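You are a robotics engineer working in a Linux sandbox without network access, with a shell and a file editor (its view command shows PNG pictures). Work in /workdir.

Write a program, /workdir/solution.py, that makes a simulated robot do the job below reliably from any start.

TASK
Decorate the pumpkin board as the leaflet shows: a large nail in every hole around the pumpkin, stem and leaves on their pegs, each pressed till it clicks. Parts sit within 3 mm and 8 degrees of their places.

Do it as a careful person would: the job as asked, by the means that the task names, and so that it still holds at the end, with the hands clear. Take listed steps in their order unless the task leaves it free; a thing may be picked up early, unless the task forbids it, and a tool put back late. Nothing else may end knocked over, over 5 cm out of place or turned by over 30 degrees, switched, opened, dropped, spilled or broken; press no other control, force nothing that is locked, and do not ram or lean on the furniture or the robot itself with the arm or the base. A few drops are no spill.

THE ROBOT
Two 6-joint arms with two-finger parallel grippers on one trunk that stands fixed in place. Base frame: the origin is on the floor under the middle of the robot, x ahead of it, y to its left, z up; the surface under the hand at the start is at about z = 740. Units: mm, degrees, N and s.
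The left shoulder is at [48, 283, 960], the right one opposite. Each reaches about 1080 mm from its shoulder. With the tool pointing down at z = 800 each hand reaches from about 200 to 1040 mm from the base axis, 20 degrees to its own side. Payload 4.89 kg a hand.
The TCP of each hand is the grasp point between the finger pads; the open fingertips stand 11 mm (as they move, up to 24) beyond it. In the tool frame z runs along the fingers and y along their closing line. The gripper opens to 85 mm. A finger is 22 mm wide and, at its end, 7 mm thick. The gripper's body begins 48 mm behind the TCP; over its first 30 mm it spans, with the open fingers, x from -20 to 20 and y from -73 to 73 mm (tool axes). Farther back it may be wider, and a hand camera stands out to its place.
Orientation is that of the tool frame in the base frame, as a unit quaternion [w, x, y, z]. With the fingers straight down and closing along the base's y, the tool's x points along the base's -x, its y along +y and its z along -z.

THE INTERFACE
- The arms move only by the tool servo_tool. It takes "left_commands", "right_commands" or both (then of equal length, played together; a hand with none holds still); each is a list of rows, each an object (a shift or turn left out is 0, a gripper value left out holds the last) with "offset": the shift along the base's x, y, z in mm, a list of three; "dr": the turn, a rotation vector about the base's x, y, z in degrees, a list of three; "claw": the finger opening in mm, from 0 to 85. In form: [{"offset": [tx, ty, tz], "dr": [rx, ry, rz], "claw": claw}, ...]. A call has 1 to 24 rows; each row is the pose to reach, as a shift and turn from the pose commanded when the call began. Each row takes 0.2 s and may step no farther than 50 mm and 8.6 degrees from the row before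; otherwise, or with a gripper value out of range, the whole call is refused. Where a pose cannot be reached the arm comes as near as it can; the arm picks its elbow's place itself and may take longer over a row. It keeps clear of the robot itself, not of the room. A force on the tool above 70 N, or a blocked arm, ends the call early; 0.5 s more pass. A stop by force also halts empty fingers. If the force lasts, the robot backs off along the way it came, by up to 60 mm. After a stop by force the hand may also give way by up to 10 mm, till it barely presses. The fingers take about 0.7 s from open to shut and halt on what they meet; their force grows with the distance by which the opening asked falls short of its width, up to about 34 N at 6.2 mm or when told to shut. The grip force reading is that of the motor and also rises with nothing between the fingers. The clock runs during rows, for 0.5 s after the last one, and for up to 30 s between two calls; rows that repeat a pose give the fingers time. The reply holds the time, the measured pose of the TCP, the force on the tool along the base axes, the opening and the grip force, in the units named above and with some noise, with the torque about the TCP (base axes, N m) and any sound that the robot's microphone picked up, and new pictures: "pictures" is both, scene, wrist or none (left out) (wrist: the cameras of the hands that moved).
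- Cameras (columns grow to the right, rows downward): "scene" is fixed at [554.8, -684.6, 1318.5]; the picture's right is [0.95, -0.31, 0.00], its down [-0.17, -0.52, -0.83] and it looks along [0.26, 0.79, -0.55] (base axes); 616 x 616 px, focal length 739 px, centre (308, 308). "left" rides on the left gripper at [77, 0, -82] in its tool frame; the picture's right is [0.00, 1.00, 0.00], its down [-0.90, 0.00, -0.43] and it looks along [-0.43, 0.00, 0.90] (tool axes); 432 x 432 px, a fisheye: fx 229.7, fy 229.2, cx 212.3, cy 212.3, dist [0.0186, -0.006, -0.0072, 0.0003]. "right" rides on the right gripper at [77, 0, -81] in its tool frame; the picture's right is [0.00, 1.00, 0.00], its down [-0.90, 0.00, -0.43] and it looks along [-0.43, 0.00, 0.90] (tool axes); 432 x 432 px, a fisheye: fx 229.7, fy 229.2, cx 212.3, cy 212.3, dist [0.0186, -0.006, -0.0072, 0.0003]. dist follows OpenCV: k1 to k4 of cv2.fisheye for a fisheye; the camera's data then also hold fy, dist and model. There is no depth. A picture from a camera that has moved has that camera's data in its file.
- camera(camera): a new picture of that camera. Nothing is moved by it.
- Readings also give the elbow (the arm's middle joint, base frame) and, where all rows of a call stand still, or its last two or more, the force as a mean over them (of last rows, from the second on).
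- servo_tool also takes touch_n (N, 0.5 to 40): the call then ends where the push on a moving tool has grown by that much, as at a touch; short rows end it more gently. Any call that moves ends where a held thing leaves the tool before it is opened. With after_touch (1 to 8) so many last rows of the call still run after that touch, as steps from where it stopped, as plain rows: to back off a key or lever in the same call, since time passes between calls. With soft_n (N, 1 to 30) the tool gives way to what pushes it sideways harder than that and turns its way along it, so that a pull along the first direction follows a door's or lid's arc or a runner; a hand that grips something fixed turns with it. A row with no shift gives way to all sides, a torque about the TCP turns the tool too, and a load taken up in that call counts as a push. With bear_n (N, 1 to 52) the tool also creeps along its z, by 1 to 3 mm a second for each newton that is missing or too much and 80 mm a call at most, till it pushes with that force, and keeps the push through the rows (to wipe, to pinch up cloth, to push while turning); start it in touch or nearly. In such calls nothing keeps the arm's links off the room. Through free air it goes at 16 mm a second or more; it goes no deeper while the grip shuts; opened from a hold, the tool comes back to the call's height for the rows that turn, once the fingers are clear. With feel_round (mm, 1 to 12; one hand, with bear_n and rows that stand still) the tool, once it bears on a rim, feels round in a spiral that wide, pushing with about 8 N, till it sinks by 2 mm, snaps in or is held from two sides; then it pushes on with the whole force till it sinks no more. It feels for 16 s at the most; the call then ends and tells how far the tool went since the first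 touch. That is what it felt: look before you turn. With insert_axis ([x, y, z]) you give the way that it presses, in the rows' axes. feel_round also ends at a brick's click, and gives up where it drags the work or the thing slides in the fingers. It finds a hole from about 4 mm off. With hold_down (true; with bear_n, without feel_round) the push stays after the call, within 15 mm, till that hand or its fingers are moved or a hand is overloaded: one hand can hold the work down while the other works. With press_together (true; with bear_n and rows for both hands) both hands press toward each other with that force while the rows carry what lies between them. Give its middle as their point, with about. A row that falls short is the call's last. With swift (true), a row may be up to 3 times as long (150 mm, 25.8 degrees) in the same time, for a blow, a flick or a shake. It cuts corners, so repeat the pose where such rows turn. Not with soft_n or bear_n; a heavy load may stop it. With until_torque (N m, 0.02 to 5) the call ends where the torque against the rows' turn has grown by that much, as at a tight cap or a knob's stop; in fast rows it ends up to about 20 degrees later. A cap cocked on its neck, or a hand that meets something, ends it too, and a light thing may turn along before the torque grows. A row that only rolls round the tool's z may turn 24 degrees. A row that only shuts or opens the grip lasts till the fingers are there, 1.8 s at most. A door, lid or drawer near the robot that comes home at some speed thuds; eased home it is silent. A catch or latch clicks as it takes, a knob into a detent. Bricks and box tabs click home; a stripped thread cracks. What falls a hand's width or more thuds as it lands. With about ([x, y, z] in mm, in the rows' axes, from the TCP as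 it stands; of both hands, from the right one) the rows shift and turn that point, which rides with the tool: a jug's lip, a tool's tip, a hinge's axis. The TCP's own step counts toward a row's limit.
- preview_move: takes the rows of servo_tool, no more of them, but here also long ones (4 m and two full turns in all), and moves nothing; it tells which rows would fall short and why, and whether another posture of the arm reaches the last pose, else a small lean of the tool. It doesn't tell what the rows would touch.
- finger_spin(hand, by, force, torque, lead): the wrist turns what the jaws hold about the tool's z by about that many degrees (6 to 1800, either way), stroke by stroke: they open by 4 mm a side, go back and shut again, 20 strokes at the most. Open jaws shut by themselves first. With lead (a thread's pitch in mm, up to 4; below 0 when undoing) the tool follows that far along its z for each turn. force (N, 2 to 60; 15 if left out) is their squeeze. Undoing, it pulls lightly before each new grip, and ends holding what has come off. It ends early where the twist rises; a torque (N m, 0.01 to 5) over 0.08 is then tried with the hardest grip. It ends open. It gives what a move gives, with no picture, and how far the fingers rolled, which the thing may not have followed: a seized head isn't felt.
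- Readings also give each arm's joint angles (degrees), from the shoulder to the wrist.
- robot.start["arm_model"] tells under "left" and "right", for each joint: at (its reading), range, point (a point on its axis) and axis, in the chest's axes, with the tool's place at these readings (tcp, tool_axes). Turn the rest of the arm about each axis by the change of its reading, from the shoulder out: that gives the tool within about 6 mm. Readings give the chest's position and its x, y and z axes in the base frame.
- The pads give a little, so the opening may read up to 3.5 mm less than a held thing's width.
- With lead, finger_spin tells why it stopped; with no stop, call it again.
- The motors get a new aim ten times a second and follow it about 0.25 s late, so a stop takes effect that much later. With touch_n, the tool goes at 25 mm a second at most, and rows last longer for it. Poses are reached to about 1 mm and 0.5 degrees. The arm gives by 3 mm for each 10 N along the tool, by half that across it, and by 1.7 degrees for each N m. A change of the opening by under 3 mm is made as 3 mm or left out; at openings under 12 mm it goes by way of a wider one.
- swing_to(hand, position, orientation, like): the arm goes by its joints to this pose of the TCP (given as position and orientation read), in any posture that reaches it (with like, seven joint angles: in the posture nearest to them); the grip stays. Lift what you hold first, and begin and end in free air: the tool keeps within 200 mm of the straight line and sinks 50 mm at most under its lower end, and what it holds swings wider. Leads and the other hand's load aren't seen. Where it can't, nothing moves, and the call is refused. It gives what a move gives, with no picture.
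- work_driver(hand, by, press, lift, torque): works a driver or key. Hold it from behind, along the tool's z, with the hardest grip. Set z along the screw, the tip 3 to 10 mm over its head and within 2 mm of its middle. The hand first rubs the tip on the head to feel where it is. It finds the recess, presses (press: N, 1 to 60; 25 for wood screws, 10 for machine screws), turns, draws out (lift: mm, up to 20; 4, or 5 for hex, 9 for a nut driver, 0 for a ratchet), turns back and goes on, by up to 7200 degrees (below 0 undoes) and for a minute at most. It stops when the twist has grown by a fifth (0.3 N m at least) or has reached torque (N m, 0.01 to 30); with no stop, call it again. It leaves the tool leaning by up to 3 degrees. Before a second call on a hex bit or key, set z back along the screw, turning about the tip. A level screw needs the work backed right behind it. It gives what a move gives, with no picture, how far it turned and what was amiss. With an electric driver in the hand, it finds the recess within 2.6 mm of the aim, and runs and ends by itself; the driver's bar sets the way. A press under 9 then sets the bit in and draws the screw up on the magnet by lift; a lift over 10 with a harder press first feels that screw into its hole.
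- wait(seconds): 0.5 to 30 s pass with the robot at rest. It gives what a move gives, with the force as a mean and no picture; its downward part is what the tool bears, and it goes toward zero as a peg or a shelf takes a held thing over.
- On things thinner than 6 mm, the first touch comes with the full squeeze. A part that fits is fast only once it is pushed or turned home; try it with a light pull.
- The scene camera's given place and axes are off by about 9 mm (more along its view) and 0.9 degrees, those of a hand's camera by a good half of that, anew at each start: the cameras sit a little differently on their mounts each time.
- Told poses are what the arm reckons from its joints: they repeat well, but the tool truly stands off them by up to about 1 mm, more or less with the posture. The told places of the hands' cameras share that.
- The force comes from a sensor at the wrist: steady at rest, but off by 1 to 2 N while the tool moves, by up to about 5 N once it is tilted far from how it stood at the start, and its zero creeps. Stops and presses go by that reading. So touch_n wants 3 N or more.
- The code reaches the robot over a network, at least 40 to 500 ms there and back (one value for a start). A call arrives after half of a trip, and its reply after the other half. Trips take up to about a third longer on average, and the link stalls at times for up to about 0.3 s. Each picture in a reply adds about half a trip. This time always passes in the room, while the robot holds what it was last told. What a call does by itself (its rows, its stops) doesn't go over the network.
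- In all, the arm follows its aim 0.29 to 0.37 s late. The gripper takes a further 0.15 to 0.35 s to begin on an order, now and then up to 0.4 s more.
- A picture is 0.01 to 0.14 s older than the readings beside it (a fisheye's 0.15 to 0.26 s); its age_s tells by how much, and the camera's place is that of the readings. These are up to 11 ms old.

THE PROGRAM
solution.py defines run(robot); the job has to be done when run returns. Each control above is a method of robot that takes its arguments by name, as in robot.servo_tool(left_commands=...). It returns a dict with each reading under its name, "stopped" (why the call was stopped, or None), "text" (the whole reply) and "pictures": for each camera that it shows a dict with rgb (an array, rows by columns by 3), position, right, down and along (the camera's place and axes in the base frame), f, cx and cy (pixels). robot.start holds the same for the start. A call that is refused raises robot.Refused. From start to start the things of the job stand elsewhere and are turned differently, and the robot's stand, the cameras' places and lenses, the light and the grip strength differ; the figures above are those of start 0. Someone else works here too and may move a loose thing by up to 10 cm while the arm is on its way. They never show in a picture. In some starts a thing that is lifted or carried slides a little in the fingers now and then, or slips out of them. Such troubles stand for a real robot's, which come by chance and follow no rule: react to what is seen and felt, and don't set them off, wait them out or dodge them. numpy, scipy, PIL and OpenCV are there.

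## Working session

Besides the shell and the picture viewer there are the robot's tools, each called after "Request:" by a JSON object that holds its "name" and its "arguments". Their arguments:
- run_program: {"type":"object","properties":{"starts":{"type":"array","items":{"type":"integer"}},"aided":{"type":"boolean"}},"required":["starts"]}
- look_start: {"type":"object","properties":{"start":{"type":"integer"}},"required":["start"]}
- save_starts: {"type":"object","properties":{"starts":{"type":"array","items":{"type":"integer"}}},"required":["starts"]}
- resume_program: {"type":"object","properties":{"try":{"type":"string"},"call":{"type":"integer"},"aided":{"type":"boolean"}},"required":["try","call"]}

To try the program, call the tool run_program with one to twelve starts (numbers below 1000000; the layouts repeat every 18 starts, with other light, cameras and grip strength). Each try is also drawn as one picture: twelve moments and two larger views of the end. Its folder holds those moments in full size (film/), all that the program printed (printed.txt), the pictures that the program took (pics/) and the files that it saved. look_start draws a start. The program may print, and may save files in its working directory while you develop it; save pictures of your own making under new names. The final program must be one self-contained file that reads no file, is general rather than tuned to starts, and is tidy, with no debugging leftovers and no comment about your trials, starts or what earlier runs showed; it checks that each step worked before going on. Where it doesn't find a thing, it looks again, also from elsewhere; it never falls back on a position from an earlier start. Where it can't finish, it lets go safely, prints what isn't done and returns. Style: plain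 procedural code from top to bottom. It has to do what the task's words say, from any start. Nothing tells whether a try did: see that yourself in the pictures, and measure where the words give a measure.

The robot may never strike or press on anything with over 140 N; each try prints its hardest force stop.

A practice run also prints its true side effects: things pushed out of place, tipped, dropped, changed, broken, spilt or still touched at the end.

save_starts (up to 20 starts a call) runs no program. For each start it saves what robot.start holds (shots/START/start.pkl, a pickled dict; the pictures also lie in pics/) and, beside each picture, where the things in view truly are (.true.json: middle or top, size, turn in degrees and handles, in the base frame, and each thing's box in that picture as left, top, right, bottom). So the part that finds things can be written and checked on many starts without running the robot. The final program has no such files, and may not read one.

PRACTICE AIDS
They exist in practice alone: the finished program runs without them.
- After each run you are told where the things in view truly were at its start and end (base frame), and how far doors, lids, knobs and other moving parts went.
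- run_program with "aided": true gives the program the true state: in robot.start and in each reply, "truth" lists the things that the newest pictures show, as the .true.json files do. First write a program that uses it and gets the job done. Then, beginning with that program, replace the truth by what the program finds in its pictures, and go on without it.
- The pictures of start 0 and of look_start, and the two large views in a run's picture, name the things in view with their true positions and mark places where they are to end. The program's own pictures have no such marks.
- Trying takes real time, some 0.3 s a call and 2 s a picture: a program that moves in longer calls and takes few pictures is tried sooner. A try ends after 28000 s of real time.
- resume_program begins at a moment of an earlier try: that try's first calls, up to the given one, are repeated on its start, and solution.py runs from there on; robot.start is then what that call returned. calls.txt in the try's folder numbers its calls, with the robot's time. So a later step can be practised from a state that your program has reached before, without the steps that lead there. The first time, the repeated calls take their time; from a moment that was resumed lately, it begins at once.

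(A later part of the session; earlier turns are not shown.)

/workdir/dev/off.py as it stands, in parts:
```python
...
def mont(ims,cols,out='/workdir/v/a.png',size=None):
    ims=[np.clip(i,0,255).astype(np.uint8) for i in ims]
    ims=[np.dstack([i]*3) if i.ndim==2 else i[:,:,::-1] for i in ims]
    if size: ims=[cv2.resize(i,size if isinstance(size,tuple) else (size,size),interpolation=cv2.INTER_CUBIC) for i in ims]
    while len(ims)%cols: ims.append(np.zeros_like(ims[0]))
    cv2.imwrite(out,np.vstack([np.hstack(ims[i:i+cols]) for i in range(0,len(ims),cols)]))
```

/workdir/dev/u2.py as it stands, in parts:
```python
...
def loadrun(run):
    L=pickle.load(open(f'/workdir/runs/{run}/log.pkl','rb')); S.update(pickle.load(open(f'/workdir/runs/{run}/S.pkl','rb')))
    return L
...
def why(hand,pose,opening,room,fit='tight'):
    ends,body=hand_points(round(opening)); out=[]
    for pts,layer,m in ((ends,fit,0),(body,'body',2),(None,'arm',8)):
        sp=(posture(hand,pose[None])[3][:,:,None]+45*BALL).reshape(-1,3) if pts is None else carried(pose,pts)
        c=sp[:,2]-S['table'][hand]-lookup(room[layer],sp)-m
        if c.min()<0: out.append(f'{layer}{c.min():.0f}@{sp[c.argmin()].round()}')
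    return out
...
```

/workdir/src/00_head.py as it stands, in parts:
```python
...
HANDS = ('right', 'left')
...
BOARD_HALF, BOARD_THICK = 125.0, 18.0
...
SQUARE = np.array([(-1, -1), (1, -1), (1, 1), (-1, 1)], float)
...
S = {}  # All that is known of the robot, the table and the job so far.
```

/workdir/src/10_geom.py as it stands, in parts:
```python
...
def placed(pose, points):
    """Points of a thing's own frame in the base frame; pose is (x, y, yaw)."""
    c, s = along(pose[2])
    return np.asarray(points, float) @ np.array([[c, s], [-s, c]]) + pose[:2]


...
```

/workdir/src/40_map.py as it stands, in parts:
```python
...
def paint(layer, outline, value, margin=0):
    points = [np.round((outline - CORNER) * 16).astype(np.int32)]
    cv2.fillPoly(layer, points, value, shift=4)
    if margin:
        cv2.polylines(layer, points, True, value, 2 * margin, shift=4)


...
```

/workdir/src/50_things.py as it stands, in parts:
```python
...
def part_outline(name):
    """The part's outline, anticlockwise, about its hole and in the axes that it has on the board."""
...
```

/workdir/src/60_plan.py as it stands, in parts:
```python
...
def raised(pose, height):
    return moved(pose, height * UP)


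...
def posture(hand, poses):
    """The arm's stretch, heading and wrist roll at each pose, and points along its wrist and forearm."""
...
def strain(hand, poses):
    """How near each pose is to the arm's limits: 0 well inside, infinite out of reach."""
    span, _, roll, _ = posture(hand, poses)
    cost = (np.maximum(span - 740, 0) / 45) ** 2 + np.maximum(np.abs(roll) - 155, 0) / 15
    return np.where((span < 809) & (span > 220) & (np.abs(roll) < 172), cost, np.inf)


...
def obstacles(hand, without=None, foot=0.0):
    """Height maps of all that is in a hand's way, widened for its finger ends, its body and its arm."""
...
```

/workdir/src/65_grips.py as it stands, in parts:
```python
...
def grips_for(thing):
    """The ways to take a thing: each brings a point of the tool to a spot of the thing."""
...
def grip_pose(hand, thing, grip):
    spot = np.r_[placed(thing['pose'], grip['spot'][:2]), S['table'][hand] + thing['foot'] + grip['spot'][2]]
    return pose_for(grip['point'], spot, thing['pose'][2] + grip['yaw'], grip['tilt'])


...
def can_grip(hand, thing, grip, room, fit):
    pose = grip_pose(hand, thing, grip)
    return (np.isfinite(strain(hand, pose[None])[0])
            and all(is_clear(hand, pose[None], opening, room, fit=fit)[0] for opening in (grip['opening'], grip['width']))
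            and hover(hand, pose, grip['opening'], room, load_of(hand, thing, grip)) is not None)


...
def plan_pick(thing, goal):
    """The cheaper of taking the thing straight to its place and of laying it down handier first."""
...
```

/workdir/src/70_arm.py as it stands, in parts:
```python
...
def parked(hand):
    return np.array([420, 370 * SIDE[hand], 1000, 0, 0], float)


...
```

```bash
cd /workdir; cat src/80_act.py src/90_run.py
```

```text
# ---------------------------------------------------------------- taking and laying down

LOOK_OPENING = 50


def forget(thing):
    S['loose'] = [other for other in S['loose'] if other is not thing]


def middle_of(thing):
    return shapes_of(thing)[0][0].mean(0)


def find_again(thing, pics):
    """The thing as the pictures show it at or near its old place, or None."""
    middle = middle_of(thing)
    if thing['name'] != 'nail':
        return find_part(thing['name'], pics, grid(middle, 80, 2.0))
    found = find_standing_nails(pics) if thing['standing'] else find_lying_nails(pics, grid(middle, 50, 1.0), 0.3)
    others = [other for other in S['loose'] if other is not thing and other['name'] == 'nail' and other['score'] > SURE]
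    found = [nail for nail in found if np.linalg.norm(nail['pose'][:2] - middle) < 35
             and not any(same_nail(nail['pose'], other['pose']) for other in others)]
    return max(found, key=lambda nail: nail['score'] + 0.2 * same_nail(nail['pose'], thing['pose']), default=None)


def examine(hand, thing, pics):
    """Updates the thing from the pictures, and from views all round it where they leave a doubt; forgets it if it is gone."""
    found = find_again(thing, pics) if pics else None
    if not (found and found['score'] > SURE and found['lead'] > 0.25 and abs(wrap(found['pose'][2] - thing['pose'][2])) < 90):
        note('doubt', found and (found['pose'], round(float(found['score']), 2), round(float(found['lead']), 2)))
        pics = pics + look_over(hand, [middle_of(thing) + 30 * along(bearing) for bearing in (0, 120, 240)], 115)
        found = find_again(thing, pics) if pics else None
    note('look', thing['name'], thing['pose'], thing['score'], '->', found and (found['pose'], round(float(found['score']), 2), round(float(found['lead']), 2)))
    if found:
        thing.update(found, examined=True)
    else:
        forget(thing)
        if thing['score'] > SURE:
            S['search'] = [spot for spot in (thing.get('origin'), thing['pose'][:2]) if spot is not None]
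    return bool(found)


def look_before_grip(hand, thing, grip):
    """Pictures of the thing with the hand turned as it is to grip."""
    room, pose = obstacles(hand), grip_pose(hand, thing, grip)
    opening = max(LOOK_OPENING, grip['opening'] + 8)
    pics = look_over(hand, [middle_of(thing)], 125, [(*pose[3:], 0)], opening) or look_over(hand, [middle_of(thing)], 125)
    for width in (opening, grip['opening']):
        over = hover(hand, pose, width, room)
        if over is not None and travel(hand, over, width, room):
            return pics + [look(hand)]
    return pics


def take(hand, thing, grip):
    """Grips the thing and lifts it; returns whether the fingers hold it as planned."""
    room, pose = obstacles(hand, thing, thing['foot']), grip_pose(hand, thing, grip)
    if not can_grip(hand, thing, grip, room, 'tight'):
        note('cannot grip')
        return False
    load = load_of(hand, thing, grip)
    over = hover(hand, pose, grip['opening'], room, load)
    if not travel(hand, over, grip['opening'], room):
        note('no way to grip')
        return False
    pose = unwound(hand, pose)
    ends = carried(pose, hand_points(round(grip['opening']))[0])
    if grip['kind'] == 'faces':
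        floor, reach = 0.8, 2.3
    elif thing['standing']:
        floor, reach = 0.0, 0.0
    else:
        floor = ends[:, 2].min() - S['table'][hand] - thing['foot']
        reach = floor + 2.5
    touched = lower(hand, over[2] - pose[2] - 4, 6.0, 4.0) or lower(hand, 4 + reach)
    height = S['pose'][hand][2] - pose[2] + floor
    note('take', hand, grip['kind'], grip['tilt'], grip['yaw'], grip['point'], 'touched', touched, height, measured(hand)[0] - pose[:3])
    if height < 2.5:
        rise(hand, max(floor, 0.4) if touched else reach)
        width = set_fingers(hand, 0)
        note('width', width, S['reading'][hand + '_gripper_force'])
        if abs(width - grip['width']) < 2.6 and (width > 1 or grip['kind'] == 'faces'):
            forget(thing)
            low = S['pose'][hand][2] - S['table'][hand] - thing['foot']
            S['held'] = dict(thing=thing, grip=grip, load=load, width=width, low=low, tries=0)
            rise(hand, over[2] - pose[2], 5.0)
            return True
        set_fingers(hand, grip['opening'])
    rise(hand, over[2] - S['pose'][hand][2])
    return False


def check_grip(hand):
    held, width = S['held'], opening_of(hand)
    if abs(width - held['width']) > 1.5:
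        held['width'] = width
        if width < 1:
            lose(hand)
        raise RuntimeError(f"the {held['thing']['name']} has slipped")


def carry(hand, goal):
    if not travel(hand, goal, None, obstacles(hand)):
        raise RuntimeError(f"there is no way to carry the {S['held']['thing']['name']}")
    check_grip(hand)


def let_go(hand, lift=30):
    set_fingers(hand, max(S['held']['grip']['opening'], opening_of(hand) + 6))
    S['held'] = None
    rise(hand, lift, 6.0)


def put_down_here(hand):
    """Lowers the held thing onto whatever is under it."""
    lower(hand, S['pose'][hand][2] - S['table'][hand], 4.0, 2.5)
    S['search'] = [S['pose'][hand][:2]]
    let_go(hand)


def lay_down(hand, goal):
    """Lays the held thing on a free spot, turned so that it is easy to take."""
    held = S['held']
    thing, grip = held['thing'], held['grip']
    held['tries'] += 1
    if grip['kind'] == 'head':
        thing = dict(thing, standing=False)
        grip = grips_for(thing)[0]
    lying = plan_rest(hand, thing, grip, goal) if held['tries'] < 3 else None
    if lying is None:
        put_down_here(hand)
        return
    pose = grip_pose(hand, lying, grip)
    carry(hand, raised(pose, 35))
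    lower(hand, 28, 5.0, 3.0) or lower(hand, 7.5)
    note('laid', lying['pose'], S['pose'][hand][2] - pose[2], opening_of(hand))
    let_go(hand)
    S['loose'].append(dict(lying, score=1.0, origin=thing['pose'][:2]))


# ---------------------------------------------------------------- setting things into the board

PROBES = ((0, 0), (1.8, 0), (-1.8, 0), (0.9, 1.6), (-0.9, -1.6), (0.9, -1.6), (-0.9, 1.6), (3.6, 0), (-3.6, 0))


def over_pumpkin(hand, hole):
    """Brings the held nail over the pumpkin's middle, turned as the hole needs it, and finds the board from there."""
    for _ in range(3):
        yaws = setting_yaws(hand, hole, obstacles(hand))
        if not yaws:
            break
        middle = placed(S['board'], PUMPKIN_MIDDLE) - 20 * along(yaws[0])
        carry(hand, nail_pose(hand, middle, 14, yaws[0]))
        before = S['board']
        if not follow_board(look(hand)):
            find_board(hand)
        elif np.abs(S['board'] - before).max() < 5:
            return middle, S['pose'][hand][3]
    raise RuntimeError('there is no way to the hole')


def set_nail(hand, hole):
    """Feels the held nail into the hole and pushes it down."""
    middle, yaw = over_pumpkin(hand, hole)
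    note('board', S['board'])
    if not (lower(hand, 8, 5.0, 2.0) or lower(hand, 11)):
        raise RuntimeError('the nail does not reach the board')
    drop = S['pose'][hand][2] - nail_pose(hand, middle, 0, yaw)[2]
    S['note'] = dict(hole=hole, drop=drop)
    tip = HELD_TIP + drop * NAIL_AXIS
    S['held']['load'] = np.linspace(HELD_HEAD, tip, 10)
    rise(hand, 9)
    spot = placed(S['board'], HOLES[hole])
    carry(hand, nail_pose(hand, spot, 8, yaw, tip))
    seen = follow_board(look(hand), fit_board)
    note('nail', hole, 'yaw', yaw, 'drop', drop, seen, placed(np.r_[0, 0, -yaw], placed(S['board'], HOLES[hole]) - spot))
    spot = placed(S['board'], HOLES[hole])
    for offset in PROBES:
        flat = nail_pose(hand, placed(np.r_[spot, yaw], offset), 0, yaw, tip)
        glide(hand, raised(flat, 2.5))
        lower(hand, 7, 3.0, 0.5)
        depth = flat[2] - S['pose'][hand][2]
        note('probe', offset, depth, placed(np.r_[0, 0, -yaw], (measured(hand)[0] - flat[:3])[:2]))
        if depth > 1.0:
            check_grip(hand)
            S['set'].append(hole)
            lower(hand, 21 - depth, 17.0, 0.8)
            note('pushed', flat[2] - measured(hand)[0][2], placed(np.r_[0, 0, -yaw], (measured(hand)[0] - flat[:3])[:2]), S['clicked'], S['reading'][hand + '_wrist_force'])
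            return
        rise(hand, 2.5)
    rise(hand, 10)


def held_part(hand, pic, guess):
    """The held part's pose as the picture shows it."""
    name = S['held']['thing']['name']
    foot = measured(hand)[0][2] - S['table'][hand] - S['held']['low']
    pose, agreement = fit_outline([pic], part_outline(name), guess, foot, PART_THICK, 2)
    note('held', pose - guess, agreement)
    if agreement < 0.4:
        raise RuntimeError(f'the {name} has shifted in the fingers')
    return pose


def set_part(hand, name):
    """Works the held part onto its peg and pushes it down."""
    grip = S['held']['grip']
    attitudes = [(*grip_pose(hand, on_board(name), grip)[3:], 0)]
    pics = look_over(hand, [placed(S['board'], PUMPKIN_MIDDLE)], 165, attitudes, S['held']['width'])
    if not (pics and follow_board(pics[0])):
        find_board(hand)
    home = grip_pose(hand, on_board(name), grip)
    home[2] = board_top(hand) + S['held']['low']
    carry(hand, raised(home, 30))
    home, part = unwound(hand, home), on_board(name)['pose']
    for height in (14, 11.5):
        pic = look(hand)
        seen = follow_board(pic, fit_board)
        error = (measured(hand)[0] - home[:3])[:2]
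        part = held_part(hand, pic, part + np.r_[error, 0])
        goal = on_board(name)['pose']
        spin = wrap(goal[2] - part[2])
        note('part', name, goal - part, seen, S['board'])
        home = np.r_[placed(np.r_[goal[:2], spin], home[:2] + error - part[:2]), home[2], home[3] + spin, home[4]]
        part = goal
        glide(hand, raised(home, height))
    lower(hand, 6, 3.0, 0.4)
    note('touch', S['pose'][hand][2] - home[2], measured(hand)[0] - home[:3])
    for radius in (0.8, 1.4, 2.0, 2.6, None):
        height = S['pose'][hand][2] - home[2]
        if height < PEG_TALL - 1.6:
            check_grip(hand)
            S['set'].append(name)
            lower(hand, height + 7, 17.0, 0.7)
            note('pushed', measured(hand)[0] - home[:3], S['clicked'], S['reading'][hand + '_wrist_force'])
            return
        if radius:
            top = raised(home, height - 1.3)
            spiral = [moved(top, np.r_[(radius - 0.6 + a / 1200) * along(a), 0]) for a in np.linspace(0, 720, 20)]
            follow(hand, [top, *spiral, top, top])
            lower(hand, 3, 3.0, 0.4)
            note('wiggled', radius, S['pose'][hand][2] - home[2], measured(hand)[0] - home[:3])
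    rise(hand, 20)


def place_of(goal):
    """Where the thing for this goal stands, and how high its top is over the board."""
    return (placed(S['board'], PEGS[goal]), PART_THICK) if goal in PEGS else (placed(S['board'], HOLES[goal]), NAIL_STANDS)


def is_on_peg(hand, name):
    spot = place_of(name)[0]
    pics = look_over(hand, [spot], 150)
    part = find_part(name, pics, grid(spot, 80, 2.0)) if pics else None
    note('on peg', part and part['pose'] - on_board(name)['pose'])
    return bool(part) and np.linalg.norm(part['pose'][:2] - spot) < 5 and abs(wrap(part['pose'][2] - S['board'][2])) < 12


def press_home(hand, goal):
    """Presses on the set thing with the shut fingers till it clicks; returns how high it then stands, or None."""
    spot, top = place_of(goal)
    room = obstacles(hand)
    poses = np.array([pose_for(np.array([0, 0, fingertip(0)]), np.r_[spot, board_top(hand) + top], yaw, tilt)
                      for yaw in range(-180, 180, 15) for tilt in (0, -8, 8, -16, 16, -25, 25)])
    costs = strain(hand, raised(poses, 25)) + np.abs(poses[:, 4]) / 4 + np.abs(wrap(poses[:, 3] - S['pose'][hand][3])) / 90
    for pose in poses[np.argsort(costs)[:20]]:
        if is_clear(hand, raised(pose, 6)[None], 0, room)[0] and travel(hand, raised(pose, 25), 0, room):
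            touched = lower(hand, 13, 6.0, 3.0) or lower(hand, 15)
            rest = S['reading'][hand + '_wrist_force'][2]
            note('press touch', touched, measured(hand)[0] - pose[:3], rest)
            for _ in range(12):
                if touched and not S['clicked'] and S['reading'][hand + '_wrist_force'][2] - rest < 47:
                    rise(hand, -2.5, 0.8)
                    note('press', measured(hand)[0] - pose[:3], S['reading'][hand + '_wrist_force'], S['clicked'])
            height = measured(hand)[0][2] - pose[2]
            rise(hand, pose[2] + 25 - S['pose'][hand][2], 5.0)
            return height if touched else None
    raise RuntimeError('there is no way to press')


def finish(hand, goal):
    """Lets go of the set thing and sees to it that it has clicked."""
    if S['held']:
        let_go(hand, 25)
    height = 0.0
    if not S['clicked']:
        find_board(hand)
        height = press_home(hand, goal) if goal not in PEGS or is_on_peg(hand, goal) else None
    if height is None:
        S['set'].remove(goal)
        S['search'] = [place_of(goal)[0]]
    elif S['clicked'] or height < 0.6:
        S['done'].append(goal)


# ---------------------------------------------------------------- the job

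GOALS = [*PEGS, *range(len(HOLES))]


def things_for(goal):
    return [thing for thing in S['loose'] if thing['name'] == (goal if goal in PEGS else 'nail')]


def choose(goal, least):
    """The thing to take next and how, or None. Nails beside the board go first, while it is still bare."""
    def rank(thing):
        handy = 'origin' in thing and not thing['failed']
        return np.linalg.norm(thing['pose'][:2] - S['board'][:2]) / 5000 + 0.2 * len(thing['failed']) - min(thing['score'], SURE) - handy

    for thing in sorted(things_for(goal), key=rank):
        if thing['score'] > least and len(thing['failed']) < 10 * thing['score'] - 2:
            plan = plan_pick(thing, goal)
            if plan:
                return thing, *plan[1:]
            note('no plan', thing['pose'], thing['score'])
    return None


def fetch(goal, thing, hand, grip, direct):
    """Takes the thing, and sets it into its place if the grip allows that."""
    note('GOAL', goal, hand, grip['kind'], grip['tilt'], direct)
    activate(hand)
    S['clicked'] = False
    thing['failed'].append(grip_key(hand, grip))
    if examine(hand, thing, look_before_grip(hand, thing, grip)) and take(hand, thing, grip) and direct:
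        (set_part if goal in PEGS else set_nail)(hand, goal)


def check_on(things):
    thing = max(things, key=lambda thing: thing['score'])
    thing['examined'] = True
    examine('left' if thing['pose'][1] > 0 else 'right', thing, [])


def advance(goal):
    """Does the next thing that the goal needs; returns False where nothing is left to try."""
    hand, things = S['active'], things_for(goal)
    unchecked = [thing for thing in things if not thing.get('examined')]
    doubtful = [thing for thing in unchecked if thing['score'] <= SURE]
    if goal in S['set']:
        finish(hand, goal)
    elif S['held']:
        lay_down(hand, goal)
    elif S['search']:
        note('search', S['search'][-1])
        if search_around(hand, S['search'].pop()):
            S['search'] = []
    elif doubtful and sum(thing['score'] > SURE for thing in things) < len(GOALS) - len(S['set']):
        check_on(doubtful)
    elif choice := choose(goal, SURE):
        fetch(goal, *choice)
    elif unchecked:
        check_on(unchecked)
    elif choice := choose(goal, 0.3):
        fetch(goal, *choice)
    elif S['surveys'] < 5:
        survey()
    else:
        return False
    return True


def withdraw():
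    if S['held']:
        put_down_here(S['active'])
    activate(None)


def run(robot):
    S.update(robot=robot, reading=robot.start, clicked=False, told={}, pose={}, active=None, held=None, loose=[], search=[],
             set=[], done=[], calibrated=[], surveys=0, mount={hand: np.zeros(6) for hand in HANDS},
             table={hand: 740.0 for hand in HANDS}, **{'table hue': {}})
    troubles = (RuntimeError, ValueError, IndexError, robot.Refused)
    for hand in HANDS:
        take_bearings(hand)
    for hand in HANDS:
        glide(hand, parked(hand))
    for goal in GOALS:
        for _ in range(80):
            try:
                if goal in S['done'] or not advance(goal):
                    break
            except troubles as trouble:
                note('TROUBLE', repr(trouble), traceback.format_exc().split('File')[-1].replace('\n', ' ')[-150:] if not isinstance(trouble, RuntimeError) else '')
    for _ in range(3):
        try:
            withdraw()
        except troubles as trouble:
            print(trouble)
    missing = [goal if goal in PEGS else f'nail {goal + 1}' for goal in GOALS if goal not in S['done']]
    print('Not done: ' + ', '.join(missing) if missing else 'Done: every part and nail has clicked home.')
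```

```bash
cd /workdir; for f in hook.py tail.py tail_drop.py b.sh off.py u1.py u2.py par.sh; do echo "## $f"; cat dev/$f; done; ls runs; df -h . | tail -1; free -m
```

```text
## hook.py

# ---- dev only
import pickle, time, traceback
np.set_printoptions(precision=2, suppress=True, linewidth=200)
LOG=[]
_call=call
def call(name, **kw):
    r=_call(name,**kw); S['n']=S.get('n',0)+1
    extra=[l[:260] for l in r['text'].split('\n') if not l.startswith(('stops so far','left_','right_','time','chest','left joints','right joints')) and l.strip()]
    if name=='camera':
        h=kw['camera']; pic=dict(r['pictures'][h]); pic['rgb']=np.asarray(pic['rgb'],np.uint8); pic['cam']=h; pic['n']=S['n']
        import inspect; pic['tag']='/'.join(f.function for f in inspect.stack()[2:5])
        pic['state']={k:v for k,v in S['reading'].items() if k not in ('pictures','arm_model','truth')}; pic['truth']=r.get('truth')
        pic['S']=pickle.dumps({k:S.get(k) for k in ('board','set','done','held','blocks','loose','note')})
        LOG.append(pic)
    elif extra and not ('as much as was asked' in extra[0] and len(extra)==1): note('TEXT',*extra)
    return r
NOTES=[]
def note(*a):
    NOTES.append(f"{S.get('n',0)} t{S['reading']['time']:.0f} "+' '.join(f'{x:.2f}' if isinstance(x,(float,np.floating)) else str(x) for x in a))
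def dump():
    pickle.dump(LOG,open('log.pkl','wb')); open('notes.txt','w').write('\n'.join(NOTES)+'\n')
    pickle.dump({k:v for k,v in S.items() if k not in ('robot','reading')},open('S.pkl','wb'))
## tail.py
_run=run
def run(robot):
    t=time.process_time()
    try: _run(robot)
    finally:
        dump(); print('cpu',round(time.process_time()-t),'pics',len(LOG),'surveys',S.get('surveys'),'trouble',sum('TROUBLE' in n for n in NOTES))
## tail_drop.py
_set_nail=set_nail
RNG=None
DROPPED=[]
def set_nail(hand,hole):
    global RNG
    if RNG is None: RNG=np.random.default_rng(int(abs(S['robot'].start['left_position'][0])*10))
    if hole in (2,5,8,11,14) and hole not in DROPPED:
        DROPPED.append(hole)
        middle,yaw=over_pumpkin(hand,hole)
        kind=RNG.choice(['hole','hole','any','any','block'])
        if kind=='hole': spot,h=placed(S['board'],HOLES[hole])+5*along(RNG.uniform(0,360)),6
        elif kind=='any': spot,h=placed(S['board'],RNG.uniform(-115,115,2)),38
        else: spot,h=placed(S['blocks'][RNG.integers(len(S['blocks']))],RNG.uniform(-1,1,2)*[55,18]),12
        try: carry(hand,nail_pose(hand,spot,h,yaw))
        except RuntimeError: kind='middle'
        set_fingers(hand,20); note('FORCED DROP',kind,spot); lose(hand); rise(hand,25)
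        raise RuntimeError('forced')
    _set_nail(hand,hole)
## b.sh
#!/bin/bash
cd /workdir; cat src/[0-8]*.py dev/hook.py "$@" > solution.py; python3 -m py_compile solution.py
## off.py
# offline helpers
import glob,pickle,sys,time
for f in sorted(glob.glob('/workdir/src/[0-8]*.py')): exec(compile(open(f).read(),f,'exec'))
np.set_printoptions(precision=2, suppress=True, linewidth=200)
def pose_of(st,h):
    q=st[h+'_orientation']; return np.array(st[h+'_position'],float),Rotation.from_quat([q[1],q[2],q[3],q[0]]).as_matrix()
def run_of(s): return f'010_start{s}' if s<9 else f'011_start{s}'
def load(run,cal=None):
    S['mount']={h:np.zeros(6) for h in HANDS}; S['table']={h:740.0 for h in HANDS}
    if cal: S['mount'],S['table'],S['board']=cal
    L=pickle.load(open(f'/workdir/runs/{run}/log.pkl','rb')); pics=[]; things=[]
    for p in L:
        for t in p.get('truth') or []:
            if not any(u['name']==t['name'] and np.linalg.norm(np.subtract(u['centre'],t['centre']))<2 for u in things): things.append(t)
        if p['cam'] in HANDS:
            q=prepare(p,p['cam'],*pose_of(p['state'],p['cam']),p['state'][p['cam']+'_opening']); q['tag']=p['tag']; pics.append(q)
    return pics,things
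def mont(ims,cols,out='/workdir/v/a.png',size=None):
    ims=[np.clip(i,0,255).astype(np.uint8) for i in ims]
    ims=[np.dstack([i]*3) if i.ndim==2 else i[:,:,::-1] for i in ims]
    if size: ims=[cv2.resize(i,size if isinstance(size,tuple) else (size,size),interpolation=cv2.INTER_CUBIC) for i in ims]
    while len(ims)%cols: ims.append(np.zeros_like(ims[0]))
    cv2.imwrite(out,np.vstack([np.hstack(ims[i:i+cols]) for i in range(0,len(ims),cols)]))
## u1.py
exec(open('/workdir/dev/off.py').read())
run=sys.argv[1]; ns=[int(a) for a in sys.argv[2:]]
L=pickle.load(open(f'/workdir/runs/{run}/log.pkl','rb'))
ims=[]
for n in ns:
    p=min(L,key=lambda p:abs(p['n']-n)); print(p['n'],p['tag'],p['state'][p['cam']+'_position'])
    im=np.ascontiguousarray(np.asarray(p['rgb']).copy()); cv2.putText(im,str(p['n']),(5,20),0,0.6,(255,0,0),2); ims.append(im)
mont(ims,min(3,len(ims)),size=540)
## u2.py
exec(open('/workdir/dev/off.py').read())
def loadrun(run):
    L=pickle.load(open(f'/workdir/runs/{run}/log.pkl','rb')); S.update(pickle.load(open(f'/workdir/runs/{run}/S.pkl','rb')))
    return L
def prep(p):
    S.update(pickle.loads(p['S']))
    q=prepare(p,p['cam'],*pose_of(p['state'],p['cam']),p['state'][p['cam']+'_opening']); q['tag']=p['tag']; q['n']=p['n']
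    mask_decorations(q)
    return q
def note(*a): pass
def why(hand,pose,opening,room,fit='tight'):
    ends,body=hand_points(round(opening)); out=[]
    for pts,layer,m in ((ends,fit,0),(body,'body',2),(None,'arm',8)):
        sp=(posture(hand,pose[None])[3][:,:,None]+45*BALL).reshape(-1,3) if pts is None else carried(pose,pts)
        c=sp[:,2]-S['table'][hand]-lookup(room[layer],sp)-m
        if c.min()<0: out.append(f'{layer}{c.min():.0f}@{sp[c.argmin()].round()}')
    return out
def fixold():
    if 'extent' in S: S['front'],S['left']=S['extent'][0][0]+7,S['extent'][1][1]
## par.sh
cd /workdir; export OMP_NUM_THREADS=1; (python3 dev/$1 0,1,2,3,4,5,6,7,8 $2 > /tmp/a.txt 2>&1 &  python3 dev/$1 9,10,11,12,13,14,15,16,17 $2 > /tmp/b.txt 2>&1; wait); cat /tmp/a.txt /tmp/b.txt
002_start7
003_start7
004_start7
005_start7
006_start7
007_start7
008_start7
009_start7
010_start0
010_start1
010_start2
010_start3
010_start4
010_start5
010_start6
010_start7
010_start8
011_start10
011_start11
011_start12
011_start13
011_start14
011_start15
011_start16
011_start17
011_start9
012_start2
012_start8
013_start7
014_start0
014_start1
014_start3
014_start4
014_start5
014_start6
015_start0
015_start11
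015_start12
015_start15
015_start16
015_start3
015_start5
015_start6
/dev/vda        252G  6.5G   75G   8% /
               total        used        free      shared  buff/cache   available
Mem:            3984         330        3709          13         137        3654
Swap:              0           0           0
```

```bash
cd /workdir; for s in 0 11 16; do echo "== $s"; grep -v "as much as was asked" runs/015_start$s/notes.txt | grep -E "TROUBLE|TEXT|no plan|cannot|no way|FORCED|search" | cut -c1-170 | awk '{k=$3" "$4" "$5; c[k]++; if(c[k]<=3) print}' | head -40; cat runs/015_start$s/printed.txt | tail -3 | cut -c1-200; done
```

```text
== 0
201 t454 TEXT heard: snap
243 t554 TEXT heard: snap
264 t597 TEXT heard: snap
330 t736 TROUBLE RuntimeError('there is no way to carry the nail') 
330 t736 TROUBLE RuntimeError('there is no way to carry the nail') 
333 t746 search [951.1  105.24]
394 t932 TEXT stopped in row 8 (right hand): the held thing left the tool; the commanded pose is now the measured one
394 t932 TROUBLE RuntimeError('the right hand was stopped on its way') 
394 t932 search [951.6 104.8]
466 t1124 search [540. 140.]
476 t1134 search [910.81 110.82]
573 t1359 FORCED DROP any [741.6  -52.16]
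574 t1361 TROUBLE RuntimeError('forced') 
574 t1361 search [724.8 -46.3]
700 t1707 FORCED DROP middle [726.84 -64.87]
701 t1709 TROUBLE RuntimeError('forced') 
701 t1709 search [737.   35.4]
744 t1814 TEXT stopped in row 8 (left hand): the held thing left the tool; the commanded pose is now the measured one
744 t1814 TROUBLE RuntimeError('the left hand was stopped on its way') 
744 t1814 search [648.5 196.9]
806 t1963 TEXT stopped in row 5 (left hand): the held thing left the tool; the commanded pose is now the measured one
806 t1963 TROUBLE RuntimeError('the left hand was stopped on its way') 
806 t1963 search [733.8  29.8]
885 t2157 FORCED DROP any [855.01  58.31]
886 t2159 TROUBLE RuntimeError('forced') 
886 t2159 search [838.8  64.2]
1031 t2526 TROUBLE RuntimeError('the right hand was stopped on its way') 
1031 t2526 search [ 693.3 -247.7]
1071 t2617 FORCED DROP middle [741.85 108.62]
1072 t2619 search [741.6  41.7]
1131 t2752 search [703.77 114.37]
1255 t3068 FORCED DROP middle [834.25  85.05]
1256 t3070 search [739.9  -7.2]
1305 t3189 no plan [884.16 152.07 184.86] 0.70
1311 t3202 no plan [884.16 152.07 184.86] 0.70
1319 t3223 no plan [884.16 152.07 184.86] 0.70
1400 t3436 no plan [673.44 131.04   4.1 ] 0.45
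1412 t3467 no plan [673.44 131.04   4.1 ] 0.45
1422 t3490 no plan [673.44 131.04   4.1 ] 0.45
1422 t3490 no plan [858.45  65.02  95.03] 0.37
Not done: nail 16
cpu 558 pics 450 surveys 5 trouble 15
== 11
171 t365 TEXT heard: snap
177 t380 cannot grip
177 t380 no plan [982.46 262.56 282.77] 1.00
177 t380 no plan [982.46 262.56 282.77] 1.00
319 t607 no plan [982.15 262.42 282.53] 1.00
325 t644 no plan [982.42 262.57 282.52] 1.00
325 t644 no plan [982.42 262.57 282.52] 1.00
468 t869 no plan [982.09 262.37 282.32] 1.00
474 t906 no plan [982.33 262.41 282.49] 1.00
474 t906 no plan [982.33 262.41 282.49] 1.00
617 t1137 no plan [982.17 262.51 282.25] 1.00
623 t1174 no plan [982.35 262.43 282.61] 1.00
623 t1174 no plan [982.35 262.43 282.61] 1.00
766 t1448 no plan [982.18 262.51 282.22] 1.00
772 t1456 no plan [982.41 262.77 282.56] 1.00
772 t1456 no plan [982.41 262.77 282.56] 1.00
793 t1504 TEXT heard: snap
867 t1672 TEXT heard: snap
940 t1846 FORCED DROP any [745.56 116.34]
941 t1848 TROUBLE RuntimeError('forced') 
941 t1848 search [728.8 110.9]
951 t1862 search [ 519.94 -117.69]
1124 t2270 FORCED DROP any [898.87 -13.55]
1125 t2272 TROUBLE RuntimeError('forced') 
1125 t2272 search [882.1 -19.1]
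1271 t2631 FORCED DROP any [744.25 129.91]
1272 t2632 TROUBLE RuntimeError('forced') 
1272 t2632 search [727.2 124.3]
1282 t2646 search [589.71 172.27]
1403 t2926 FORCED DROP middle [770.08 123.05]
1404 t2928 search [760.7  48.5]
1587 t3362 search [768.  49.]
1644 t3499 no plan [876.79  44.85 162.3 ] 0.48
1677 t3566 search [580. 140.]
1687 t3577 search [892.01  41.81]
1699 t3605 no plan [876.79  44.85 162.3 ] 0.48
Not done: yellow leaf, nail 16
cpu 634 pics 544 surveys 5 trouble 5
== 16
149 t309 TEXT heard: snap
171 t359 TEXT heard: snap
196 t412 TEXT heard: snap
294 t624 FORCED DROP middle [827.6   44.73]
295 t626 TROUBLE RuntimeError('forced') 
295 t626 search [753.6 136.4]
441 t944 FORCED DROP any [737.94  82.17]
442 t945 TROUBLE RuntimeError('forced') 
442 t945 search [723.  73.]
452 t957 search [ 559.97 -219.81]
615 t1311 FORCED DROP middle [716.15 148.82]
616 t1313 TROUBLE RuntimeError('forced') 
616 t1313 search [751.3 117. ]
795 t1798 FORCED DROP any [855.91  58.78]
796 t1799 search [841.1  69.3]
806 t1813 search [579.09 158.16]
1047 t2367 no plan [716.65  77.51 182.71] 0.32
1058 t2387 no plan [716.65  77.51 182.71] 0.32
1103 t2491 TROUBLE RuntimeError('the board is not to be seen') 
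1148 t2587 TROUBLE RuntimeError('the board is not to be seen') 
1193 t2682 TROUBLE RuntimeError('the board is not to be seen') 
Not done: nail 15, nail 16
cpu 373 pics 312 surveys 5 trouble 8
```

```bash
cd /workdir; cat > dev/x1.py <<'EOF'
exec(open('/workdir/dev/u2.py').read())
L=loadrun('015_start11')
for p in L:
    st=pickle.loads(p['S'])
    if st['loose'] and any(t['name']=='yellow leaf' and t['pose'][0]>960 for t in st['loose']): break
print(p['n'],p['tag'])
S.update(st); 
t=[t for t in S['loose'] if t['name']=='yellow leaf'][0]; print(t)
S['pose']={h:parked(h) for h in HANDS}
for hand in HANDS:
    room=obstacles(hand,t,t['foot'])
    out=[]
    for g in grips_for(t):
        pose=grip_pose(hand,t,g); s=strain(hand,pose[None])[0]
        if np.isfinite(s) and g['opening']-g['width']<8: out.append((g['kind'],round(g['yaw']),g['tilt'],round(s,1),why(hand,pose,g['opening'],room)))
    for o in out: print(hand,o)
im=np.clip(S['others'],0,255).astype(np.uint8); im=np.dstack([im]*3).copy()
paint(im,placed(t['pose'],part_outline('yellow leaf')),(255,255,0))
paint(im,placed(S['board'],BOARD_HALF*SQUARE),(255,0,0))
mont([im[::-1][150:1200]],1)
EOF
python3 dev/x1.py
```

```text
180 look_from_high/survey/advance
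{'name': 'yellow leaf', 'pose': array([982.46, 262.56, 282.77]), 'foot': 0.0, 'standing': False, 'score': 1.0, 'lead': 1.0, 'failed': [('left', 'sides', 169.5, 10)], 'examined': True}
left ('sides', -10, -30, np.float64(2.3), [])
left ('sides', 170, 30, np.float64(2.3), [])
left ('sides', 170, 40, np.float64(2.2), ['arm-1788@[856. 594. 961.]'])
left ('sides', 170, 50, np.float64(2.3), ['arm-1842@[874. 599. 906.]'])
left ('ends', 79, -10, np.float64(0.8), ['tight-14@[995. 236. 746.]'])
left ('ends', 79, -20, np.float64(0.0), ['tight-16@[998. 236. 750.]'])
left ('ends', 79, -30, np.float64(0.0), ['tight-15@[999. 236. 753.]'])
```

```bash
cd /workdir; cat >> dev/x1.py <<'EOF'
print('----')
hand='left'; room=obstacles(hand,t,t['foot'])
for g in grips_for(t):
    pose=grip_pose(hand,t,g)
    if np.isfinite(strain(hand,pose[None])[0]):
        print(g['kind'],round(g['yaw']),g['tilt'],g['opening'],pose,[round(float(strain(hand,raised(pose,h)[None])[0]),1) for h in (0,30,42)],posture(hand,raised(pose,30)[None])[0],why(hand,pose,g['opening'],room),why(hand,raised(pose,30),g['opening'],room,'roomy'),can_grip(hand,t,g,room,'tight'))
print(plan_pick(t,'yellow leaf'))
EOF
python3 dev/x1.py | sed -n '/----/,$p' | cut -c1-250
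```

```text
----
sides -10 -30 41.0 [981.89 274.39 766.53 272.27 -30.  ] [2.3, inf, inf] [809.29] [] [] False
sides -10 -30 47.0 [981.89 274.39 766.53 272.27 -30.  ] [2.3, inf, inf] [809.29] [] [] False
sides 170 30 41.0 [981.89 274.39 766.53 452.27  30.  ] [2.3, inf, inf] [809.29] [] [] False
sides 170 30 47.0 [981.89 274.39 766.53 452.27  30.  ] [2.3, inf, inf] [809.29] [] [] False
sides 170 40 41.0 [981.79 277.02 765.77 452.27  40.  ] [2.2, 2.2, 2.3] [806.96] ['arm-1788@[856. 594. 961.]'] ['arm-1758@[856. 594. 991.]'] False
sides 170 40 47.0 [981.79 277.02 765.77 452.27  40.  ] [2.2, 2.2, 2.3] [806.96] ['arm-1788@[856. 594. 961.]'] ['arm-1758@[856. 594. 991.]'] False
sides 170 50 41.0 [981.68 279.66 764.25 452.27  50.  ] [2.3, 2.2, 2.2] [807.29] ['arm-1842@[874. 599. 906.]'] ['arm-1812@[874. 599. 936.]'] False
sides 170 50 47.0 [981.68 279.66 764.25 452.27  50.  ] [2.3, 2.2, 2.2] [807.29] ['arm-1842@[874. 599. 906.]'] ['arm-1812@[874. 599. 936.]'] False
ends 79 -10 70.5 [979.93 277.61 760.61 361.37 -10.  ] [0.8, 0.9, 0.9] [782.64] ['tight-14@[995. 236. 746.]'] [] False
ends 79 -10 76.5 [979.93 277.61 760.61 361.37 -10.  ] [0.8, 0.9, 0.9] [782.64] ['tight-10@[994. 233. 748.]'] [] False
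ends 79 -20 70.5 [981.39 277.64 761.65 361.37 -20.  ] [0.0, 0.0, 0.0] [746.85] ['tight-16@[998. 236. 750.]'] [] False
ends 79 -20 76.5 [981.39 277.64 761.65 361.37 -20.  ] [0.0, 0.0, 0.0] [746.85] ['tight-14@[998. 233. 752.]'] [] False
ends 79 -30 70.5 [980.47 277.62 762.05 361.37 -30.  ] [0.0, 0.0, 0.0] [715.] ['tight-15@[999. 236. 753.]'] [] False
ends 79 -30 76.5 [980.47 277.62 762.05 361.37 -30.  ] [0.0, 0.0, 0.0] [715.] ['tight-11@[998. 233. 755.]'] [] False
None
```

View /workdir/v/a.png

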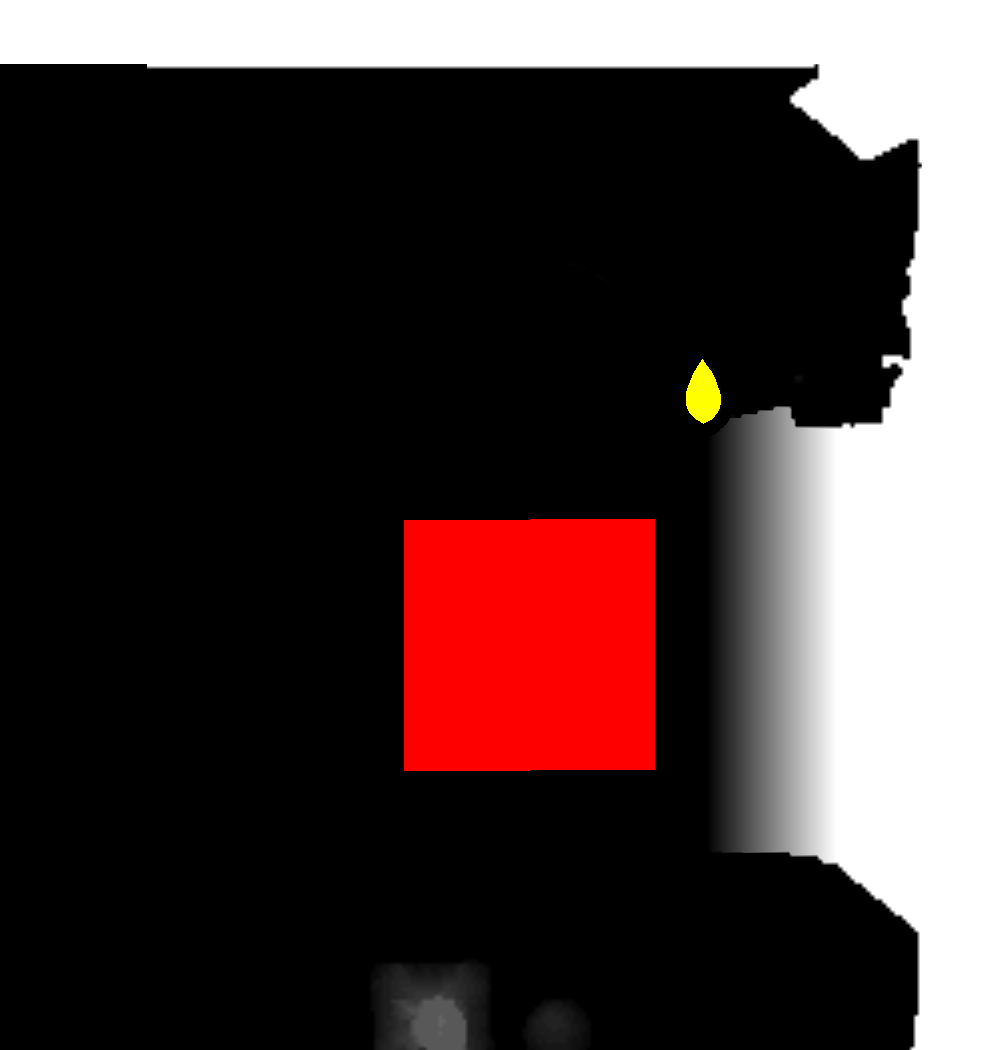

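```bash
cd /workdir; ls runs/015_start16 | head; cat > dev/x2.py <<'EOF'
exec(open('/workdir/dev/u2.py').read())
for run in sys.argv[1:]:
    L=loadrun(run)
    last={}
    seen=[]
    for p in L[-120:]:
        for t in p.get('truth') or []:
            if 'nail' in t['name'] and t['centre'][2]<764:
                k=tuple(np.round(t['centre']).astype(int))
                seen=[s for s in seen if s[0]!=k]+[(k,p['n'],t.get('turn'))]
    print(run,S['board'],S['set'],[ (b.round()) for b in S['blocks']]); print(seen[-8:])
    print([(t['pose'].round(),round(float(t['score']),2),len(t['failed'])) for t in S['loose']])
EOF
python3 dev/x2.py 015_start0 015_start11 015_start16 | sed 's/np.int64//g' | cut -c1-900
```

```text
S.pkl
calls.txt
film
film.png
log.pkl
notes.txt
pics
printed.txt
solution.py
015_start0 [748.  22.  90.] ['stem', 'yellow leaf', 'green leaf', 0, 1, 2, 3, 4, 5, 6, 7, 8, 9, 10, 11, 12, 13, 14] [array([761., 230.,  -0.]), array([ 761., -180.,    0.])]
[(((888), (-239), (743)), 1623, None)]
[]
015_start11 [809.32  24.39 269.86] ['stem', 'green leaf', 0, 1, 2, 3, 4, 5, 6, 7, 8, 9, 10, 11, 12, 13, 14] [array([ 760., -180.,   -0.]), array([760., 230.,  -0.])]
[(((761), (57), (761)), 1425, None), (((581), (159), (743)), 1441, None), (((949), (-268), (743)), 1506, None), (((580), (-139), (743)), 1522, None), (((719), (339), (743)), 1559, None), (((765), (70), (761)), 1609, None), (((580), (140), (743)), 1625, None), (((733), (112), (761)), 1699, None)]
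[(array([982., 263., 283.]), 1.0, 0), (array([877.,  45., 162.]), 0.48, 0)]
015_start16 [810. 123. 270.] ['stem', 'yellow leaf', 'green leaf', 0, 1, 2, 3, 4, 5, 6, 7, 8, 9, 10, 11, 12, 13] [array([760., 330.,   0.]), array([761., -79.,   0.])]
[(((859), (450), (743)), 839, None), (((579), (140), (743)), 890, None), (((561), (-121), (743)), 923, None), (((578), (140), (743)), 974, None), (((534), (378), (743)), 1014, None), (((862), (38), (761)), 1238, None), (((718), (74), (761)), 1238, None)]
[]
```

```bash
cd /workdir; grep -v "as much as was asked" runs/015_start16/notes.txt | awk '$1>=290 && $1<=330 || $1>=610 && $1<=650' | cut -c1-200; echo; grep -v "as much as was asked" runs/015_start11/notes.txt | awk '$1>=1570' | cut -c1-200
```

```text
294 t624 FORCED DROP middle [827.6   44.73]
295 t626 TROUBLE RuntimeError('forced') 
295 t626 search [753.6 136.4]
305 t638 GOAL 2 left head 50.00 True
309 t651 look nail [754.53 143.26 320.42] 1.08 -> (array([754.38, 143.23, 320.47]), 0.92, 0.5)
312 t658 take left head 50.00 180 [-7.3  0.  20.6] touched True -0.16 [-0.47  0.32 -0.43]
314 t661 width 10.80 37.60
318 t670 board [809.45 124.08 270.3 ]
323 t679 nail 2 yaw -20.00 drop -0.50 True [ 0.1  -0.18]
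325 t684 probe (0, 0) 4.50 [0.43 0.05]
326 t690 TEXT heard: snap
326 t690 pushed 12.20 [ 0.54 -0.23] True [-0.9, 2.4, 15.4]
328 t694 GOAL 3 left shank 20 False
610 t1300 width 10.40 37.80
615 t1311 FORCED DROP middle [716.15 148.82]
616 t1313 TROUBLE RuntimeError('forced') 
616 t1313 search [751.3 117. ]
626 t1324 doubt None
633 t1345 look nail [778.95 266.83  -0.18] 0.30 -> None
633 t1345 doubt None
639 t1356 look nail [745.31  78.1  367.12] 0.30 -> None
639 t1356 doubt None
647 t1374 look nail [824.47 -24.9  353.5 ] 0.27 -> None
647 t1374 GOAL 8 right shank 10 False

1570 t3325 GOAL 14 left head 50.00 True
1575 t3334 look nail [580. 140.  40.] 1.00 -> (array([580.93, 140.52,  38.75]), 0.98, 0.65)
1578 t3343 take left head 50.00 180 [-7.3  0.  20.6] touched True 0.52 [ 0.14 -0.79  0.24]
1580 t3346 width 10.20 42.90
1586 t3361 FORCED DROP any [783.6  58.4]
1587 t3362 TROUBLE RuntimeError('forced') 
1587 t3362 search [768.  49.]
1597 t3374 doubt None
1604 t3400 look nail [731.87 131.93  88.53] 0.32 -> None
1604 t3400 GOAL 14 left shank 0 False
1609 t3413 look nail [765.74  70.07 336.41] 1.01 -> (array([765.04,  70.22, 336.27]), 0.96, 0.72)
1612 t3422 take left shank 0 0 [ 0.    0.   21.06] touched True 0.58 [-0.29 -0.73  0.22]
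1614 t3425 width 2.90 37.00
1618 t3438 laid [580. 140.  40.] -0.50 2.90
1620 t3442 GOAL 14 left head 50.00 True
1625 t3452 look nail [580. 140.  40.] 1.00 -> (array([580.47, 140.3 ,  39.54]), 0.97, 0.6)
1628 t3460 take left head 50.00 180 [-7.3  0.  20.6] touched True 0.32 [-0.36 -0.14  0.04]
1630 t3463 width 10.20 42.90
1634 t3474 board [809.1   24.41 269.89]
1639 t3483 nail 14 yaw 30.00 drop -0.02 True [ 0.2  -0.17]
1641 t3489 probe (0, 0) 4.50 [-0.4  -0.22]
1642 t3494 TEXT heard: snap
1642 t3494 pushed 12.30 [-0.24 -0.55] True [-4.4, 1.7, 16.9]
1644 t3499 no plan [876.79  44.85 162.3 ] 0.48
1644 t3499 GOAL 15 left faces 10 False
1649 t3506 doubt (array([882.3 ,  62.58,  89.45]), 0.39, 0.53)
1655 t3515 look nail [892.76  42.36  -3.12] 0.43 -> (array([892.01,  41.81, 355.6 ]), 0.36, 0.15)
1658 t3527 take left faces 10 90 [11.    0.   26.18] touched False -1.50 [-0.45 -0.8  -2.2 ]
1660 t3530 width 0.00 34.20
1664 t3543 laid [580. 140.  40.] -0.50 0.00
1666 t3547 GOAL 15 left head 50.00 True
1671 t3559 doubt None
1677 t3566 look nail [580. 140.  40.] 1.00 -> None
1677 t3566 search [580. 140.]
1687 t3577 search [892.01  41.81]
1699 t3605 no plan [876.79  44.85 162.3 ] 0.48
```

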